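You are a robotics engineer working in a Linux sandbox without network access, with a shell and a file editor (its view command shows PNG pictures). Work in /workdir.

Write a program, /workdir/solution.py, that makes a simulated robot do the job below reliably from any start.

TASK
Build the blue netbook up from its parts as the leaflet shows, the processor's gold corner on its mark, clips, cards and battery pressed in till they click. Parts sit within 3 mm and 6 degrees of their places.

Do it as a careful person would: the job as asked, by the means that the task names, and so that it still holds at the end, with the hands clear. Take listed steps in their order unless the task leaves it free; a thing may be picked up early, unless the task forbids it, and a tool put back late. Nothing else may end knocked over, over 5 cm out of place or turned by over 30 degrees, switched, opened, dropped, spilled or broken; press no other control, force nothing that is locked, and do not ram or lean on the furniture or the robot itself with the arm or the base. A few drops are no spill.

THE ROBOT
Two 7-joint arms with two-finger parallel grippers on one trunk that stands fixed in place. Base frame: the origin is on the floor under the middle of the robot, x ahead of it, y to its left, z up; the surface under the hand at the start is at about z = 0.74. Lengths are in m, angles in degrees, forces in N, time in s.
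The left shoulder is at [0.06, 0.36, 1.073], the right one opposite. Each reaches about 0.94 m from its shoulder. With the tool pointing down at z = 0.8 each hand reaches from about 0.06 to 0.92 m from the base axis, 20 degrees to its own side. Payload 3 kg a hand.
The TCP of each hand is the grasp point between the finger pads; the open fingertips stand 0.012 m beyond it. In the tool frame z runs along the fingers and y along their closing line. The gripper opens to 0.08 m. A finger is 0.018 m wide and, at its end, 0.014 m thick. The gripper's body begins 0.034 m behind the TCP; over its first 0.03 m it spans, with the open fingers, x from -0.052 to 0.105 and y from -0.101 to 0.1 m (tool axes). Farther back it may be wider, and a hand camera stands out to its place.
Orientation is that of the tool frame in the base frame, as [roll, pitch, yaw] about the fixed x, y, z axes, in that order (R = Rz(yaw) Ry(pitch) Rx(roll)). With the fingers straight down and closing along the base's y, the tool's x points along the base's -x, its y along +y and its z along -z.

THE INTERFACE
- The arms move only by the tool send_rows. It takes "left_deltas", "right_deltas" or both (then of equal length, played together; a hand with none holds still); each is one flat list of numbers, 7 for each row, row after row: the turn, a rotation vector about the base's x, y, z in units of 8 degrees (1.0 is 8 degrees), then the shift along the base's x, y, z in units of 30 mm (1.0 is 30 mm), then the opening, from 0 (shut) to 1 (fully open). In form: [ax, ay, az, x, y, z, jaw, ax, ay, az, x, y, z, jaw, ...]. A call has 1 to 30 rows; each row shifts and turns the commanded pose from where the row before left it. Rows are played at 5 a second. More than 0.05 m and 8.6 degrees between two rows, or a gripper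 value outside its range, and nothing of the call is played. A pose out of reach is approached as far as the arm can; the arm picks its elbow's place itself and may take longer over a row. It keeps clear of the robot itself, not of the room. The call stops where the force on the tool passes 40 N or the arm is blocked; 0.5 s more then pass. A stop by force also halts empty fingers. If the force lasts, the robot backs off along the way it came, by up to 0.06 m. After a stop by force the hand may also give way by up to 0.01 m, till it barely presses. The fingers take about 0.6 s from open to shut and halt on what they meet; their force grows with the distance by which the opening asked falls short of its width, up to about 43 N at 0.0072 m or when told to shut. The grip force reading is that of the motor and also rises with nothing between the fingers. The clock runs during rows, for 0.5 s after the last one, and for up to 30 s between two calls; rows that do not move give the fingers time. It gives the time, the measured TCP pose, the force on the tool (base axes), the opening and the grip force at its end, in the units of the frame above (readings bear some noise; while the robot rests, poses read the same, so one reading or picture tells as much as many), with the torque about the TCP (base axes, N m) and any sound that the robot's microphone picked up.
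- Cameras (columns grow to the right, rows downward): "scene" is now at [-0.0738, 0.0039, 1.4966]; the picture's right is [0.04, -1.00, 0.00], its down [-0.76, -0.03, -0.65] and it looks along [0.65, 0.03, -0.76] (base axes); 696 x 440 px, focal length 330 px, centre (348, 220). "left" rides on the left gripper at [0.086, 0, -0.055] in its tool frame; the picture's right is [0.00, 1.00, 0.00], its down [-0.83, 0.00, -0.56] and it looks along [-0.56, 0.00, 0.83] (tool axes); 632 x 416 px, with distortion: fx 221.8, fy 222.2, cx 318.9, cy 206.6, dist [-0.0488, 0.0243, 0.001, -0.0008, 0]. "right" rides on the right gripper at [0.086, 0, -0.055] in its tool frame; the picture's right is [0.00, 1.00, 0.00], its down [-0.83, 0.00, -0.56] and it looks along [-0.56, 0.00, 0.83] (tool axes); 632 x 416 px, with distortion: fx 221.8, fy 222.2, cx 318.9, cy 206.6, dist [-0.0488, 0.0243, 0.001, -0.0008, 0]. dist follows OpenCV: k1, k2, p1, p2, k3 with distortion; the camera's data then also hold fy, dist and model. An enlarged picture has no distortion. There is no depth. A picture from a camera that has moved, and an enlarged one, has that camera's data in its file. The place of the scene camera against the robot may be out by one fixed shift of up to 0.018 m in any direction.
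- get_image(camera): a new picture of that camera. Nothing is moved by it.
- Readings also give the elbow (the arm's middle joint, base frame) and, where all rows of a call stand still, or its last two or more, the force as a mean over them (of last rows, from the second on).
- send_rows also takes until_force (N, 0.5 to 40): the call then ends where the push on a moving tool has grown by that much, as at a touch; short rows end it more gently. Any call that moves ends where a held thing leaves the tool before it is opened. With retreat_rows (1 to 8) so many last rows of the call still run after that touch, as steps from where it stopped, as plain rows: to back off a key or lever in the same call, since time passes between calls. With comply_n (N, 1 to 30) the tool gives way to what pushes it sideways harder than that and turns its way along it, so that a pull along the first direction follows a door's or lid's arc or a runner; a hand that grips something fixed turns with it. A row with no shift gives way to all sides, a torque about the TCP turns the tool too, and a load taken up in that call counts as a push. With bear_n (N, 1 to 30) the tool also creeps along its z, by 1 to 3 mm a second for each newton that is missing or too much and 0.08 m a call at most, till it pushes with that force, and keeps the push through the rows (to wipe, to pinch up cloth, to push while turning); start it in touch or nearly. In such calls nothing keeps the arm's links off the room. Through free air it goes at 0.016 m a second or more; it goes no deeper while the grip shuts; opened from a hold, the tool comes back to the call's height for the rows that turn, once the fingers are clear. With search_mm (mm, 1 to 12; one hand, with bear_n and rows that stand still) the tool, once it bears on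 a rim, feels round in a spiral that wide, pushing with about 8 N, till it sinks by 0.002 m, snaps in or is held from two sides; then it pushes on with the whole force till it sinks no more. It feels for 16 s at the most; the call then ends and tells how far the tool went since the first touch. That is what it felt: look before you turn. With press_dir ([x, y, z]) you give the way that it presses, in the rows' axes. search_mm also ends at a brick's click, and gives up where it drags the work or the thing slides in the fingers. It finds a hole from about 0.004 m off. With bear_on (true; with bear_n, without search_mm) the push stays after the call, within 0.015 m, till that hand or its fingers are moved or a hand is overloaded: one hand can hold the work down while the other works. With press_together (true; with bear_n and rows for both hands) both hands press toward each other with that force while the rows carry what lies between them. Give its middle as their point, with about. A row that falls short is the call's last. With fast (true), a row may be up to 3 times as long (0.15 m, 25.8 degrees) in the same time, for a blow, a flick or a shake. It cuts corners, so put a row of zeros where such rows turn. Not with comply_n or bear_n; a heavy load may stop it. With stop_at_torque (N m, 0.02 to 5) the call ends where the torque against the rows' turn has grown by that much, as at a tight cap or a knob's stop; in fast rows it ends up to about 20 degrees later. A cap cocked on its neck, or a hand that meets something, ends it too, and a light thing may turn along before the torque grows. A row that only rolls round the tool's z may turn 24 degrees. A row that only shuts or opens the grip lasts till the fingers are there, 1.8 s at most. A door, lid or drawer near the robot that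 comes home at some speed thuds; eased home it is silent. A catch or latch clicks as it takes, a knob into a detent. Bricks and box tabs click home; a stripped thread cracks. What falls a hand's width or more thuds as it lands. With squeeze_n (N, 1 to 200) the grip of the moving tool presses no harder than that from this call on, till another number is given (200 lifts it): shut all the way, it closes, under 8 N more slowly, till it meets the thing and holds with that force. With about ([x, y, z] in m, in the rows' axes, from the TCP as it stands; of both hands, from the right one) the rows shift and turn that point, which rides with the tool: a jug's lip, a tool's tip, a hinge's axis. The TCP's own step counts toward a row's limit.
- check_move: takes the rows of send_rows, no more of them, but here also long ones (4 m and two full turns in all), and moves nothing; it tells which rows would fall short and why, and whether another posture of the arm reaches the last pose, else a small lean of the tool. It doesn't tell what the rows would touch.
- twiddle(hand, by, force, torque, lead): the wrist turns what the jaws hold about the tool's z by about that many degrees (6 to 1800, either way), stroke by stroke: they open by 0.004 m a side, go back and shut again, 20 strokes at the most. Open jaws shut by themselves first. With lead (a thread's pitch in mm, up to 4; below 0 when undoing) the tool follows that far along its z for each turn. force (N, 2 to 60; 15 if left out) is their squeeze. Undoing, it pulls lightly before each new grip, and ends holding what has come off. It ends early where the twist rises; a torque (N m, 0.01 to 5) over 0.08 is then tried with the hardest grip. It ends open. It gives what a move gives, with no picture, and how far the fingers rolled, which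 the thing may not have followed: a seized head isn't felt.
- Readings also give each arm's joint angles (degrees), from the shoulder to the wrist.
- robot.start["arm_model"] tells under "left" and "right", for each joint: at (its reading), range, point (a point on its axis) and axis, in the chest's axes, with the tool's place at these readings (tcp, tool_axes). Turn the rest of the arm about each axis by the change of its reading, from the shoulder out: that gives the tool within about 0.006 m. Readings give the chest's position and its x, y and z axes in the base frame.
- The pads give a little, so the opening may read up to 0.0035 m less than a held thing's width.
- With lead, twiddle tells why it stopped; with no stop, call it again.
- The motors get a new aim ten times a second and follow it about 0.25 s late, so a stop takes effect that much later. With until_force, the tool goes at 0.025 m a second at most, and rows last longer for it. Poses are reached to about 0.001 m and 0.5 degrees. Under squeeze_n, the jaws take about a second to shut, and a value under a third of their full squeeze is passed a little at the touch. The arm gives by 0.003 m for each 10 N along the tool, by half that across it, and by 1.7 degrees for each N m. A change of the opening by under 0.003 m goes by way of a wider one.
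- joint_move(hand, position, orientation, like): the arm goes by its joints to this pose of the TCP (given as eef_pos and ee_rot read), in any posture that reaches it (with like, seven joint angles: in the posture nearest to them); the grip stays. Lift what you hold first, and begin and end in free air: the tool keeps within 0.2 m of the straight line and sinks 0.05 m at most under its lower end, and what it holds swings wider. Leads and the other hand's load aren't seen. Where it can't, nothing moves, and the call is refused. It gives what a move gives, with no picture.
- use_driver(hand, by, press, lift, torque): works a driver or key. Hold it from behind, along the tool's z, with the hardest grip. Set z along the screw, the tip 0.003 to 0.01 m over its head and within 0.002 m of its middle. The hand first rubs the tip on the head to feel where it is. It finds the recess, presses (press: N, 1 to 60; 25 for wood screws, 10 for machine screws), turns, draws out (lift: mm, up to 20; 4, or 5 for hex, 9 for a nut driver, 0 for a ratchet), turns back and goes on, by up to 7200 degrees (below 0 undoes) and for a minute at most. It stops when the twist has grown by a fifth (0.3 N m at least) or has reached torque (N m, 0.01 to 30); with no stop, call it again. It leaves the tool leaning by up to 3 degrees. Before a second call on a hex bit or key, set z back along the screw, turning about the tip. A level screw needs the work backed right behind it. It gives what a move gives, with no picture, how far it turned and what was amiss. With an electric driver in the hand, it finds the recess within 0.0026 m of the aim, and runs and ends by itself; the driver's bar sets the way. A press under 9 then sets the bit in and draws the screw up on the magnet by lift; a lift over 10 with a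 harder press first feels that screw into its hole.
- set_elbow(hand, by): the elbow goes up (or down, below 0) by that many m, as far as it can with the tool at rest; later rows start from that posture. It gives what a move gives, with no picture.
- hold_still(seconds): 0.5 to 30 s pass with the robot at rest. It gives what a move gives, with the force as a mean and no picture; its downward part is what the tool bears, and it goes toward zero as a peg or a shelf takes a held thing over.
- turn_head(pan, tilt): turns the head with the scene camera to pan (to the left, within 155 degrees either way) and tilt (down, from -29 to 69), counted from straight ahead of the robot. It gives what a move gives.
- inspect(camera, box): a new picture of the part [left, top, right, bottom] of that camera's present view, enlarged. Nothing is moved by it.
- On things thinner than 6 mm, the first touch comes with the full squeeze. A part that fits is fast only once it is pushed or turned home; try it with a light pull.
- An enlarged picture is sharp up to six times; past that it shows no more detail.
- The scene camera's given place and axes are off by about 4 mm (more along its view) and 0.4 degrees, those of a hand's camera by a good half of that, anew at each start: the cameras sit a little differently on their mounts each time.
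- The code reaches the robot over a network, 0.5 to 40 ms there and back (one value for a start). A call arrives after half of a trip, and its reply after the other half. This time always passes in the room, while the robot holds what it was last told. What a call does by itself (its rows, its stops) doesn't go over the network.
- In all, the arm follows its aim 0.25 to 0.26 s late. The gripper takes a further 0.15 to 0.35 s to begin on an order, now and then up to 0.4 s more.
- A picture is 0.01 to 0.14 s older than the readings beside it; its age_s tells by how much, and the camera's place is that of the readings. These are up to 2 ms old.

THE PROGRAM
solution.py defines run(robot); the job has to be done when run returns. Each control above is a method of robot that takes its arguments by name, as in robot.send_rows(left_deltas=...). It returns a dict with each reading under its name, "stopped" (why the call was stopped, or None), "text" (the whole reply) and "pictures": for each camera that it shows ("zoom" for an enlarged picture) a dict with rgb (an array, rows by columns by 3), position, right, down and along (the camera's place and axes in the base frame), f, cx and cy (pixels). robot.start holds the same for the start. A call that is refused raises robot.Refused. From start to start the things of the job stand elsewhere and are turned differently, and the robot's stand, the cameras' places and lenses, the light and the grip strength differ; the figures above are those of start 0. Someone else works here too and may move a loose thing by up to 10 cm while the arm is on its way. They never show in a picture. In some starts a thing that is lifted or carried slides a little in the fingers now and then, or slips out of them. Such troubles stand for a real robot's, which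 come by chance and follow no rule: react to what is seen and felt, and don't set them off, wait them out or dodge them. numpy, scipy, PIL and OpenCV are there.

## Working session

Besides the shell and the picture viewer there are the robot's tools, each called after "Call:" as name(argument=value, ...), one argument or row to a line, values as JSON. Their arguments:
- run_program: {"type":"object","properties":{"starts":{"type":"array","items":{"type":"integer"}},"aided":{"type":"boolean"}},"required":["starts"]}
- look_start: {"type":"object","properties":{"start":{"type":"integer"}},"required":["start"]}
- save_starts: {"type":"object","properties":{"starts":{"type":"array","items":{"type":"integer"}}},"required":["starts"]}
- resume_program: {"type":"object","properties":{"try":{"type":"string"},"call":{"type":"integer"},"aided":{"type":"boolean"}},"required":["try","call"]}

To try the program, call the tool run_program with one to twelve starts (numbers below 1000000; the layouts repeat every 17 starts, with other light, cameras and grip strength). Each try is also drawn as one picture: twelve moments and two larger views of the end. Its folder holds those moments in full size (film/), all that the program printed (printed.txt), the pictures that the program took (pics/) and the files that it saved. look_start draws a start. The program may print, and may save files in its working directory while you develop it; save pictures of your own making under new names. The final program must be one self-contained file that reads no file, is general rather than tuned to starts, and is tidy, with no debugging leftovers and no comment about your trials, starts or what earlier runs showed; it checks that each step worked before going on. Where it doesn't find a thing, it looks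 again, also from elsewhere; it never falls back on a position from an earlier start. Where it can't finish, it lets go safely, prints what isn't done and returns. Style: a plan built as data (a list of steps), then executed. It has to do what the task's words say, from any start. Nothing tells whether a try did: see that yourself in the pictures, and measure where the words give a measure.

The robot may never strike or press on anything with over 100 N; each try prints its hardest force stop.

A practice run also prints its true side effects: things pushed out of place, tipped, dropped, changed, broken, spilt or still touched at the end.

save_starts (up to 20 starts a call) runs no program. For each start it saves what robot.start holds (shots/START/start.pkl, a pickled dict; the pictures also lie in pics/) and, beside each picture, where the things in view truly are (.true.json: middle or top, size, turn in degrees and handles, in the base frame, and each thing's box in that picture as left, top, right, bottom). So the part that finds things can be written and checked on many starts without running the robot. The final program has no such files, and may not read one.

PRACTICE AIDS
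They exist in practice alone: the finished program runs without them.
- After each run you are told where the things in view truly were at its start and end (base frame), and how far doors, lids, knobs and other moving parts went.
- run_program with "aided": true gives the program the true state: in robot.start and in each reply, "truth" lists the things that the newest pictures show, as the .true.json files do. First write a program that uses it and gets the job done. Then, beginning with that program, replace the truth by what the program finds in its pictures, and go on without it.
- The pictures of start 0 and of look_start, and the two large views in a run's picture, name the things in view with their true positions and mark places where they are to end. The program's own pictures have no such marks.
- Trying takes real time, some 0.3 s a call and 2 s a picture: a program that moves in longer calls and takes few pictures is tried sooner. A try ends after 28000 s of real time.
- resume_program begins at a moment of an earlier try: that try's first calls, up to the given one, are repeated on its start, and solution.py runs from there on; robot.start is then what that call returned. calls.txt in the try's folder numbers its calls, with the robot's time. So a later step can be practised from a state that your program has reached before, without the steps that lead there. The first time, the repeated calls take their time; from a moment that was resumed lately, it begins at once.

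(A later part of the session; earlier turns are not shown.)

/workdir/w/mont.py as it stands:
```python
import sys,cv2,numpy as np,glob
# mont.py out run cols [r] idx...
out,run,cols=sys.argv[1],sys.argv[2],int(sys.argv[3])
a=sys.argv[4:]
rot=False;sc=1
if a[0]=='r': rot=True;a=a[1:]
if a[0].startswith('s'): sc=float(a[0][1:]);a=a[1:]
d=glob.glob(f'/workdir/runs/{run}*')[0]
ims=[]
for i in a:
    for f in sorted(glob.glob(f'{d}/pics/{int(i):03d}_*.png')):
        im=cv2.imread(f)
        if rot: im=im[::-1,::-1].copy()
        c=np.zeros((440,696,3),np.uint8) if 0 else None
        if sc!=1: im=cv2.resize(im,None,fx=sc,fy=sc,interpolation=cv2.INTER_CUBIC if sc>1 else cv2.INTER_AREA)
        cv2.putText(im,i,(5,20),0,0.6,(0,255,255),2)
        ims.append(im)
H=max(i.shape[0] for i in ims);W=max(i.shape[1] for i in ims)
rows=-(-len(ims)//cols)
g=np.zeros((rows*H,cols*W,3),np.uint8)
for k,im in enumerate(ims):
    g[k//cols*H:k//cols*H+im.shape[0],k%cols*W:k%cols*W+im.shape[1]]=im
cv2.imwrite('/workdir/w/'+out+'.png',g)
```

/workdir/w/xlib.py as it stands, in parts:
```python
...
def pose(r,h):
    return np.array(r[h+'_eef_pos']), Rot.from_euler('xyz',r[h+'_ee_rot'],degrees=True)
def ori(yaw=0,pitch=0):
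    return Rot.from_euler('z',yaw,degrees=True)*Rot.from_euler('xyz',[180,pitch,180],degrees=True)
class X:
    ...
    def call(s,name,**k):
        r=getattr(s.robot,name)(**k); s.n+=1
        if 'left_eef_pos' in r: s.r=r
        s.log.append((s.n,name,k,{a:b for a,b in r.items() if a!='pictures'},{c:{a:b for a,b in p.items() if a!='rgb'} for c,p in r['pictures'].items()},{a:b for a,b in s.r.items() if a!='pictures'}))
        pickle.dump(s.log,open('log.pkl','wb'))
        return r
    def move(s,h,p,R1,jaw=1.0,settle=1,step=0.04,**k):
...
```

View /workdir/w/a.png

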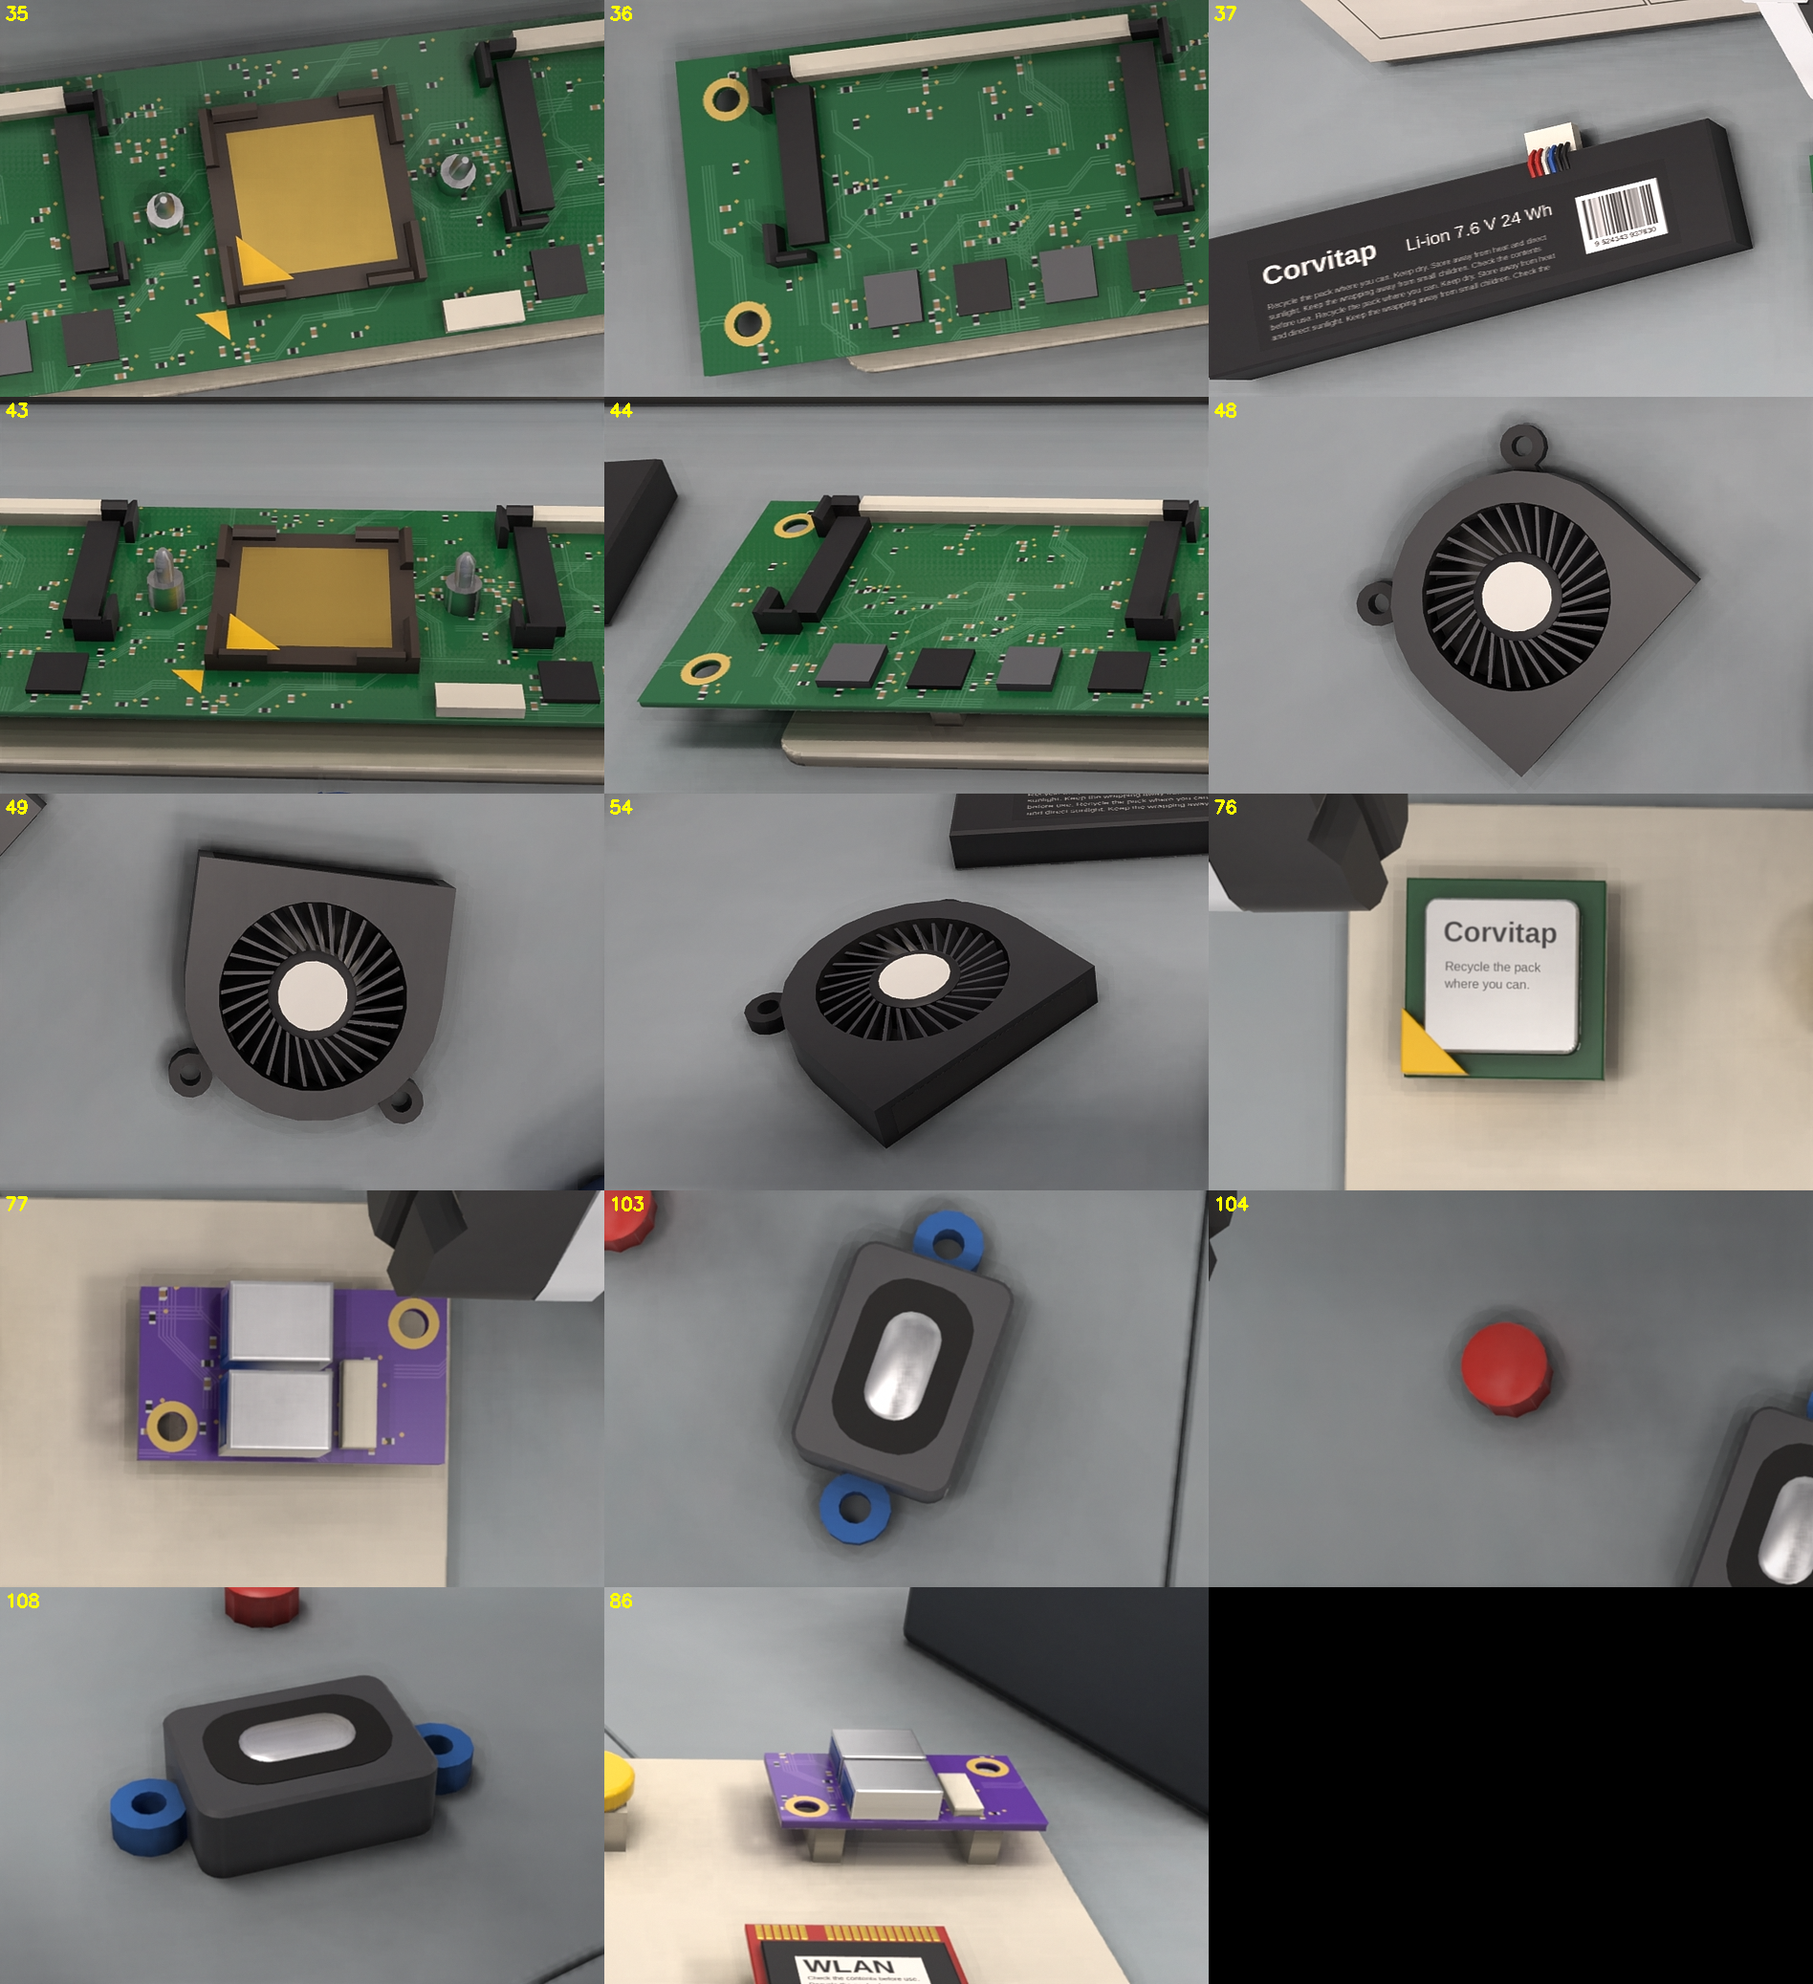

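```bash
cd /workdir; cat w/xlib.py > solution.py; cat >> solution.py <<'EOF'
def run(robot):
    x=X(robot)
    x.move('left',[0.45,0.45,1.0],ori())
    h='right'
    tgt=np.array([0.40,-0.1,0.80])
    x.move(h,tgt,ori(),jaw=0.3)
    def rows(rs,**k):
        t=time.time()
        r=x.call('send_rows',**{h+'_deltas':[float(v) for row in rs for v in row]},**k)
        p,R=pose(r,h)
        print(x.n,len(rs),np.round(np.sum(rs,0)[3:6]*30,2),'->',np.round((p-tgt)*1000,1),np.round((R*ori().inv()).as_rotvec(degrees=True),2),r[h+'_contact_force'],r[h+'_width'],r['stopped'],r['time_s'],round(time.time()-t,1),k)
        return r
    def d(dx,dy,dz,j=0.3): return [0,0,0,dx/30,dy/30,dz/30,j]
    for i in range(3): rows([d(0,0,0)])
    rows([d(0,0,0)]*8)
    for i in range(5): rows([d(0.3,0,0)])
    for i in range(5): rows([d(0,-0.3,0)])
    for i in range(4): rows([d(0,0,-0.3)])
    for i in range(4): rows([d(0,0,-3)]*2)
    for i in range(4): rows([d(0,0,3)]*2+[d(0,0,0)]*2)
    rows([d(0,0,-10,0)]*3)
    r=rows([d(0,0,-3,0)]*10,until_force=3); print(r['text'])
    rows([d(0,0,0,0)]*3)
    rows([d(0,0,5,0)])
    r=rows([d(0,0,-1,0)]*10,until_force=2)
    rows([d(0,0,0,0)]*3)
    for i in range(3): rows([d(0,0,-1,0)]+[d(0,0,0,0)]*2)
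    rows([d(0,0,10,0.5)]+[d(0,0,0,0.5)]*2)
    r=rows([d(0,0,-1,0.5)]*15,until_force=2)
    rows([d(0,0,0,0.5)]*3)
    rows([d(0,0,20,0.5)]*3)
    for j in (0,0.25,0.6):
        rows([d(0,0,0,j)])
        x.call('inspect',camera=h,box=[200,250,440,408])
    x.call('get_image',camera=h)
    cam=robot.start['pictures']['scene']
    al=np.array(cam['along']); P=np.array(cam['position'])+al*0.62+np.array([0,-0.05,0])
    for R,j in ((ori(0,-40),0.25),(ori(0,-40)*Rot.from_euler('z',90,degrees=True),0.25)):
        x.move(h,P,R,jaw=j)
        q=P-cam['position']; u=348+cam['f']*(q@cam['right'])/(q@al); v=220+cam['f']*(q@cam['down'])/(q@al)
        x.call('inspect',camera='scene',box=[int(u-58),int(v-55),int(u+58),int(v+18)])
        x.call('inspect',camera='scene',box=[int(u-116),int(v-120),int(u+116),int(v+26)])
EOF
```

```text
(no output)
```

Call:
run_program(
  starts=[0],
)

```text
start 0: the program ran to its end; ended at 56 s after 54 calls; force stops 1, the hardest at 40 N; side effects: none; picture: runs/005_start0/film.png
truly, at the start (base frame, m): blue netbook chassis middle [0.514, 0.105, 0.753], turned -151.0 degrees; green main board middle [0.73, 0.097, 0.758], turned -92.0 degrees; netbook processor middle [0.609, -0.142, 0.753], turned -113.0 degrees; blower fan middle [0.671, 0.388, 0.745], turned 138.0 degrees; blower fan middle [0.636, 0.297, 0.745], turned -97.0 degrees; copper heat sink middle [0.507, 0.366, 0.746], turned 6.0 degrees; purple usb board middle [0.563, -0.248, 0.755], turned -113.0 degrees; yellow clock cell middle [0.586, -0.195, 0.753], turned -113.0 degrees; grey netbook speaker middle [0.72, -0.181, 0.745], turned 168.0 degrees; grey netbook speaker middle [0.822, -0.213, 0.745], turned 136.0 degrees; red retaining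 clip middle [0.739, -0.138, 0.743], turned 15.0 degrees; red retaining clip middle [0.716, -0.049, 0.743], turned 76.0 degrees; blue memory module middle [0.5, -0.106, 0.753], turned -113.0 degrees; blue memory module middle [0.463, -0.193, 0.753], turned -113.0 degrees; black storage card middle [0.554, -0.126, 0.753], turned -113.0 degrees; red wireless card middle [0.518, -0.209, 0.753], turned -113.0 degrees
truly, at the end (base frame, m): blue netbook chassis middle [0.514, 0.105, 0.753], turned -151.0 degrees; green main board middle [0.73, 0.097, 0.758], turned -92.0 degrees; netbook processor middle [0.609, -0.142, 0.753], turned -113.0 degrees; blower fan middle [0.671, 0.388, 0.745], turned 138.0 degrees; blower fan middle [0.636, 0.297, 0.745], turned -97.0 degrees; copper heat sink middle [0.507, 0.366, 0.746], turned 6.0 degrees; purple usb board middle [0.563, -0.248, 0.755], turned -113.0 degrees; yellow clock cell middle [0.586, -0.195, 0.753], turned -113.0 degrees; grey netbook speaker middle [0.72, -0.181, 0.745], turned 168.0 degrees; grey netbook speaker middle [0.822, -0.213, 0.745], turned 136.0 degrees; red retaining clip middle [0.739, -0.138, 0.743], turned 15.0 degrees; red retaining clip middle [0.716, -0.049, 0.743], turned 76.0 degrees; blue memory module middle [0.5, -0.106, 0.753], turned -113.0 degrees; blue memory module middle [0.463, -0.193, 0.753], turned -113.0 degrees; black storage card middle [0.554, -0.126, 0.753], turned -113.0 degrees; red wireless card middle [0.518, -0.209, 0.753], turned -113.0 degrees
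80.0]
right_contact_force: [-0.3, 0.3, 0.0]
right_moment: [-0.03, 0.01, 0.04]
right_width: 0.0001
right_grip_force: 0.0
right_joint angles: [27.0, 24.4, 6.4, 147.2, -17.5, 8.9, 50.2]
right_elbow: [0.24, -0.2602, 1.3274]
right joints allow a turn about the tool's z of: [130.0, -300.0]
chest position: [-0.0001, -0.0, 1.0729]
chest axes: [[1.0, 0.0, 0.0], [0.0, 1.0, 0.0], [0.0, 0.0, 1.0]]
head pan, tilt: [2.5, 49.2]
stops so far: 1, the hardest at 40 N
stopped in row 7 (right hand): the force on the tool passed its limit at 40 N (the readings are from after the stop); the commanded pose is now the measured one
31 3 [0. 0. 0.] -> [  1.8  -1.8 -47.6] [-0.1  0.   0. ] [-0.4, 0.1, 0.6] 0.0001 None 31.8 0.7 {}
32 1 [0. 0. 5.] -> [  1.5  -2.1 -43. ] [-0.1  0.1  0. ] [0.5, 0.4, -0.2] 0.0001 None 32.5 0.5 {}
33 10 [  0.   0. -10.] -> [  1.3  -1.6 -47.6] [-0.1  0.1  0. ] [-0.3, 0.4, 1.7] 0.0001 stopped in row 7 (right hand): the force on the tool changed by as much as was asked; the commanded pose now lies on the row's line, as far along as the tool got 34.4 1.0 {'until_force': 2}
34 3 [0. 0. 0.] -> [  1.3  -1.6 -47.5] [-0.1  0.   0. ] [-0.2, 0.1, -0.8] 0.0001 None 35.5 1.2 {}
35 3 [ 0.  0. -1.] -> [  1.3  -1.6 -47.7] [-0. -0.  0.] [-0.6, -0.3, 3.0] 0.0001 None 36.6 0.7 {}
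36 3 [ 0.  0. -1.] -> [  1.3  -1.6 -47.7] [-0. -0.  0.] [-0.6, -0.5, 2.5] 0.0001 None 37.7 0.7 {}
37 3 [ 0.  0. -1.] -> [  1.3  -1.6 -47.7] [-0. -0.  0.] [-2.1, -0.6, 6.7] 0.0001 None 38.9 0.8 {}
38 3 [ 0.  0. 10.] -> [  0.9  -2.  -39.9] [-0. -0.  0.] [-0.2, -0.7, -0.2] 0.0402 None 40.0 0.7 {}
39 15 [  0.   0. -15.] -> [  2.   -2.3 -47.7] [-0. -0.  0.] [1.2, 0.3, 0.1] 0.0402 stopped in row 10 (right hand): the force on the tool changed by as much as was asked; the commanded pose now lies on the row's line, as far along as the tool got 42.5 1.9 {'until_force': 2}
40 3 [0. 0. 0.] -> [  2.   -2.2 -47.7] [-0. -0.  0.] [-0.2, -0.8, 0.0] 0.0402 None 43.6 0.7 {}
41 3 [ 0.  0. 60.] -> [ 1.2 -2.2 12.1] [-0. -0.  0.] [0.1, -0.1, 0.3] 0.0402 None 44.8 0.7 {}
42 1 [0. 0. 0.] -> [ 1.1 -2.  12.5] [-0. -0.  0.] [-0.3, -0.1, -0.4] 0.0 None 45.9 0.7 {}
44 1 [0. 0. 0.] -> [ 1.1 -2.  12.5] [-0. -0.  0.] [-0.4, -0.9, 0.1] 0.0199 None 47.0 0.9 {}
46 1 [0. 0. 0.] -> [ 1.1 -2.  12.5] [-0. -0.  0.] [0.1, 0.4, -0.5] 0.0482 None 48.1 1.0 {}
49 right move err mm [-0.1  0.   1.2] deg [-0.15 -0.1   0.13] F [0.1, -1.0, 0.7] w 0.0201 None
52 right move err mm [ 0.3 -0.5 -2.3] deg [-0.   0.  -0.1] F [0.0, -1.0, 0.0] w 0.0201 None
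```

```bash
cd /workdir; cat runs/005*/printed.txt; ls runs/005*/pics/*.png
```

```text
1 left move err mm [ 0.3 -0.1  0.9] deg [0. 0. 0.] F [-0.4, -0.2, 0.1] w 0.08 None
2 right move err mm [0.6 0.  1.1] deg [-0.1  0.1  0. ] F [-0.2, 0.3, 0.1] w 0.0234 None
3 1 [0. 0. 0.] -> [0.6 0.2 1. ] [-0.1  0.1  0. ] [-0.1, -0.4, 0.4] 0.0234 None 5.2 0.5 {}
4 1 [0. 0. 0.] -> [0.6 0.1 1. ] [-0.1  0.1  0. ] [-0.3, 0.2, 0.3] 0.0234 None 5.9 1.2 {}
5 1 [0. 0. 0.] -> [0.6 0.1 1. ] [-0.1  0.1  0. ] [0.2, 0.0, -0.2] 0.0234 None 6.6 0.7 {}
6 8 [0. 0. 0.] -> [0.6 0.1 1. ] [-0.1  0.1  0. ] [-0.3, -0.3, 0.4] 0.0234 None 8.8 1.0 {}
7 1 [0.3 0.  0. ] -> [ 0.4  0.1 -0.2] [-0.1  0.2  0. ] [-0.5, 0.9, 1.3] 0.0234 None 9.5 0.5 {}
8 1 [0.3 0.  0. ] -> [0.5 0.1 0. ] [-0.1  0.1  0. ] [0.1, 0.0, -0.1] 0.0234 None 10.2 0.5 {}
9 1 [0.3 0.  0. ] -> [0.5 0.1 0. ] [-0.1  0.1  0. ] [-0.9, -0.3, 0.1] 0.0234 None 10.9 0.5 {}
10 1 [0.3 0.  0. ] -> [ 1.7  0.2 -0.1] [-0.1  0.1  0. ] [0.4, 0.1, 0.4] 0.0234 None 11.6 1.0 {}
11 1 [0.3 0.  0. ] -> [ 1.7  0.2 -0.1] [-0.1  0.1  0. ] [0.0, -0.1, -0.1] 0.0234 None 12.3 0.5 {}
12 1 [ 0.  -0.3  0. ] -> [ 1.6 -0.8 -0.1] [-0.1  0.1  0. ] [0.2, -0.2, 0.3] 0.0234 None 13.1 0.5 {}
13 1 [ 0.  -0.3  0. ] -> [ 1.6 -0.8 -0.1] [-0.1  0.1  0. ] [0.3, 0.4, 0.0] 0.0234 None 13.8 0.5 {}
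14 1 [ 0.  -0.3  0. ] -> [ 1.6 -0.8 -0.1] [-0.1  0.1  0. ] [-0.6, 0.2, 0.7] 0.0234 None 14.5 0.5 {}
15 1 [ 0.  -0.3  0. ] -> [ 1.1 -1.3 -0.1] [-0.1  0.1  0. ] [0.0, -0.1, -1.2] 0.0234 None 15.2 0.5 {}
16 1 [ 0.  -0.3  0. ] -> [ 0.9 -1.2 -0.2] [-0.1  0.1  0. ] [1.0, 0.2, -0.3] 0.0234 None 15.9 0.5 {}
17 1 [ 0.   0.  -0.3] -> [ 1.  -1.2 -0.2] [-0.1  0.1  0. ] [0.8, -0.1, 0.3] 0.0234 None 16.6 1.0 {}
18 1 [ 0.   0.  -0.3] -> [ 1.  -2.5 -1.2] [-0.1  0.2  0. ] [0.4, 0.5, -0.2] 0.0234 None 17.3 0.5 {}
19 1 [ 0.   0.  -0.3] -> [ 1.1 -2.4 -1.1] [-0.1  0.1  0. ] [-0.7, -0.7, -0.8] 0.0234 None 18.1 0.5 {}
20 1 [ 0.   0.  -0.3] -> [ 1.1 -2.4 -1. ] [-0.1  0.1  0. ] [-0.6, -0.5, -0.6] 0.0234 None 18.8 0.5 {}
21 2 [ 0.  0. -6.] -> [ 1.3 -2.1 -7.7] [-0.1  0.1  0. ] [0.2, -0.6, -0.6] 0.0234 None 19.7 0.6 {}
22 2 [ 0.  0. -6.] -> [  1.   -1.8 -13.3] [-0.1  0.2  0. ] [0.7, -0.1, 0.1] 0.0234 None 20.6 0.6 {}
23 2 [ 0.  0. -6.] -> [  1.5  -1.8 -19.2] [-0.1  0.2  0. ] [-0.7, 0.4, -0.3] 0.0234 None 21.5 0.6 {}
24 2 [ 0.  0. -6.] -> [  2.8  -1.9 -26.3] [-0.1  0.1  0. ] [0.3, 0.3, 0.5] 0.0234 None 22.4 1.1 {}
25 4 [0. 0. 6.] -> [  1.8  -2.2 -20.2] [-0.1  0.1  0. ] [-0.3, -0.2, 0.6] 0.0234 None 23.7 0.9 {}
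26 4 [0. 0. 6.] -> [  1.4  -2.1 -13.7] [-0.1  0.1  0. ] [0.7, 0.4, 0.2] 0.0234 None 25.1 0.7 {}
27 4 [0. 0. 6.] -> [ 2.1 -2.  -7.3] [-0.1  0.1  0. ] [-0.6, 0.6, -0.2] 0.0234 None 26.4 0.8 {}
28 4 [0. 0. 6.] -> [ 1.7 -1.7 -1.2] [-0.1  0.1  0. ] [0.7, 0.5, 0.2] 0.0234 None 27.7 0.7 {}
29 3 [  0.   0. -30.] -> [  1.2  -2.1 -32.3] [-0.1  0.2  0. ] [0.8, 1.0, -1.4] 0.0001 None 28.8 1.3 {}
30 10 [  0.   0. -30.] -> [  1.7  -1.8 -47.5] [-0.1  0.   0. ] [-0.3, 0.3, 0.0] 0.0001 stopped in row 7 (right hand): the force on the tool passed its limit at 40 N (the readings are from after the stop); the commanded pose is now the measured one 30.7 1.1 {'until_force': 3}
time_s: 30.7
left_eef_pos: [0.4503, 0.4498, 1.0009]
left_ee_rot: [180.0, 0.0, 180.0]
left_contact_force: [0.8, 0.3, 0.8]
left_moment: [-0.02, -0.02, 0.0]
left_width: 0.08
left_grip_force: 0.0
left_joint angles: [-3.2, -20.4, -9.9, 151.1, -4.6, 49.1, -9.4]
left_elbow: [0.0254, 0.3716, 1.3982]
right_eef_pos: [0.4017, -0.1018, 0.7525]
right_ee_rot: [-179.9, 0.0, -180.0]
right_contact_force: [-0.3, 0.3, 0.0]
right_moment: [-0.03, 0.01, 0.04]
right_width: 0.0001
right_grip_force: 0.0
right_joint angles: [27.0, 24.4, 6.4, 147.2, -17.5, 8.9, 50.2]
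right_elbow: [0.24, -0.2602, 1.3274]
right joints allow a turn about the tool's z of: [130.0, -300.0]
chest position: [-0.0001, -0.0, 1.0729]
chest axes: [[1.0, 0.0, 0.0], [0.0, 1.0, 0.0], [0.0, 0.0, 1.0]]
head pan, tilt: [2.5, 49.2]
stops so far: 1, the hardest at 40 N
stopped in row 7 (right hand): the force on the tool passed its limit at 40 N (the readings are from after the stop); the commanded pose is now the measured one
31 3 [0. 0. 0.] -> [  1.8  -1.8 -47.6] [-0.1  0.   0. ] [-0.4, 0.1, 0.6] 0.0001 None 31.8 0.7 {}
32 1 [0. 0. 5.] -> [  1.5  -2.1 -43. ] [-0.1  0.1  0. ] [0.5, 0.4, -0.2] 0.0001 None 32.5 0.5 {}
33 10 [  0.   0. -10.] -> [  1.3  -1.6 -47.6] [-0.1  0.1  0. ] [-0.3, 0.4, 1.7] 0.0001 stopped in row 7 (right hand): the force on the tool changed by as much as was asked; the commanded pose now lies on the row's line, as far along as the tool got 34.4 1.0 {'until_force': 2}
34 3 [0. 0. 0.] -> [  1.3  -1.6 -47.5] [-0.1  0.   0. ] [-0.2, 0.1, -0.8] 0.0001 None 35.5 1.2 {}
35 3 [ 0.  0. -1.] -> [  1.3  -1.6 -47.7] [-0. -0.  0.] [-0.6, -0.3, 3.0] 0.0001 None 36.6 0.7 {}
36 3 [ 0.  0. -1.] -> [  1.3  -1.6 -47.7] [-0. -0.  0.] [-0.6, -0.5, 2.5] 0.0001 None 37.7 0.7 {}
37 3 [ 0.  0. -1.] -> [  1.3  -1.6 -47.7] [-0. -0.  0.] [-2.1, -0.6, 6.7] 0.0001 None 38.9 0.8 {}
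38 3 [ 0.  0. 10.] -> [  0.9  -2.  -39.9] [-0. -0.  0.] [-0.2, -0.7, -0.2] 0.0402 None 40.0 0.7 {}
39 15 [  0.   0. -15.] -> [  2.   -2.3 -47.7] [-0. -0.  0.] [1.2, 0.3, 0.1] 0.0402 stopped in row 10 (right hand): the force on the tool changed by as much as was asked; the commanded pose now lies on the row's line, as far along as the tool got 42.5 1.9 {'until_force': 2}
40 3 [0. 0. 0.] -> [  2.   -2.2 -47.7] [-0. -0.  0.] [-0.2, -0.8, 0.0] 0.0402 None 43.6 0.7 {}
41 3 [ 0.  0. 60.] -> [ 1.2 -2.2 12.1] [-0. -0.  0.] [0.1, -0.1, 0.3] 0.0402 None 44.8 0.7 {}
42 1 [0. 0. 0.] -> [ 1.1 -2.  12.5] [-0. -0.  0.] [-0.3, -0.1, -0.4] 0.0 None 45.9 0.7 {}
44 1 [0. 0. 0.] -> [ 1.1 -2.  12.5] [-0. -0.  0.] [-0.4, -0.9, 0.1] 0.0199 None 47.0 0.9 {}
46 1 [0. 0. 0.] -> [ 1.1 -2.  12.5] [-0. -0.  0.] [0.1, 0.4, -0.5] 0.0482 None 48.1 1.0 {}
49 right move err mm [-0.1  0.   1.2] deg [-0.15 -0.1   0.13] F [0.1, -1.0, 0.7] w 0.0201 None
52 right move err mm [ 0.3 -0.5 -2.3] deg [-0.   0.  -0.1] F [0.0, -1.0, 0.0] w 0.0201 None
runs/005_start0/pics/000_left.png
runs/005_start0/pics/000_right.png
runs/005_start0/pics/000_scene.png
runs/005_start0/pics/051_zoom.png
runs/005_start0/pics/053_zoom.png
runs/005_start0/pics/055_zoom.png
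runs/005_start0/pics/056_right.png
runs/005_start0/pics/058_zoom.png
runs/005_start0/pics/059_zoom.png
runs/005_start0/pics/062_zoom.png
runs/005_start0/pics/063_zoom.png
```

```bash
cd /workdir; python3 w/mont.py a 005 3 51 53 55 56 58 59 62 63
```

```text
(no output)
```

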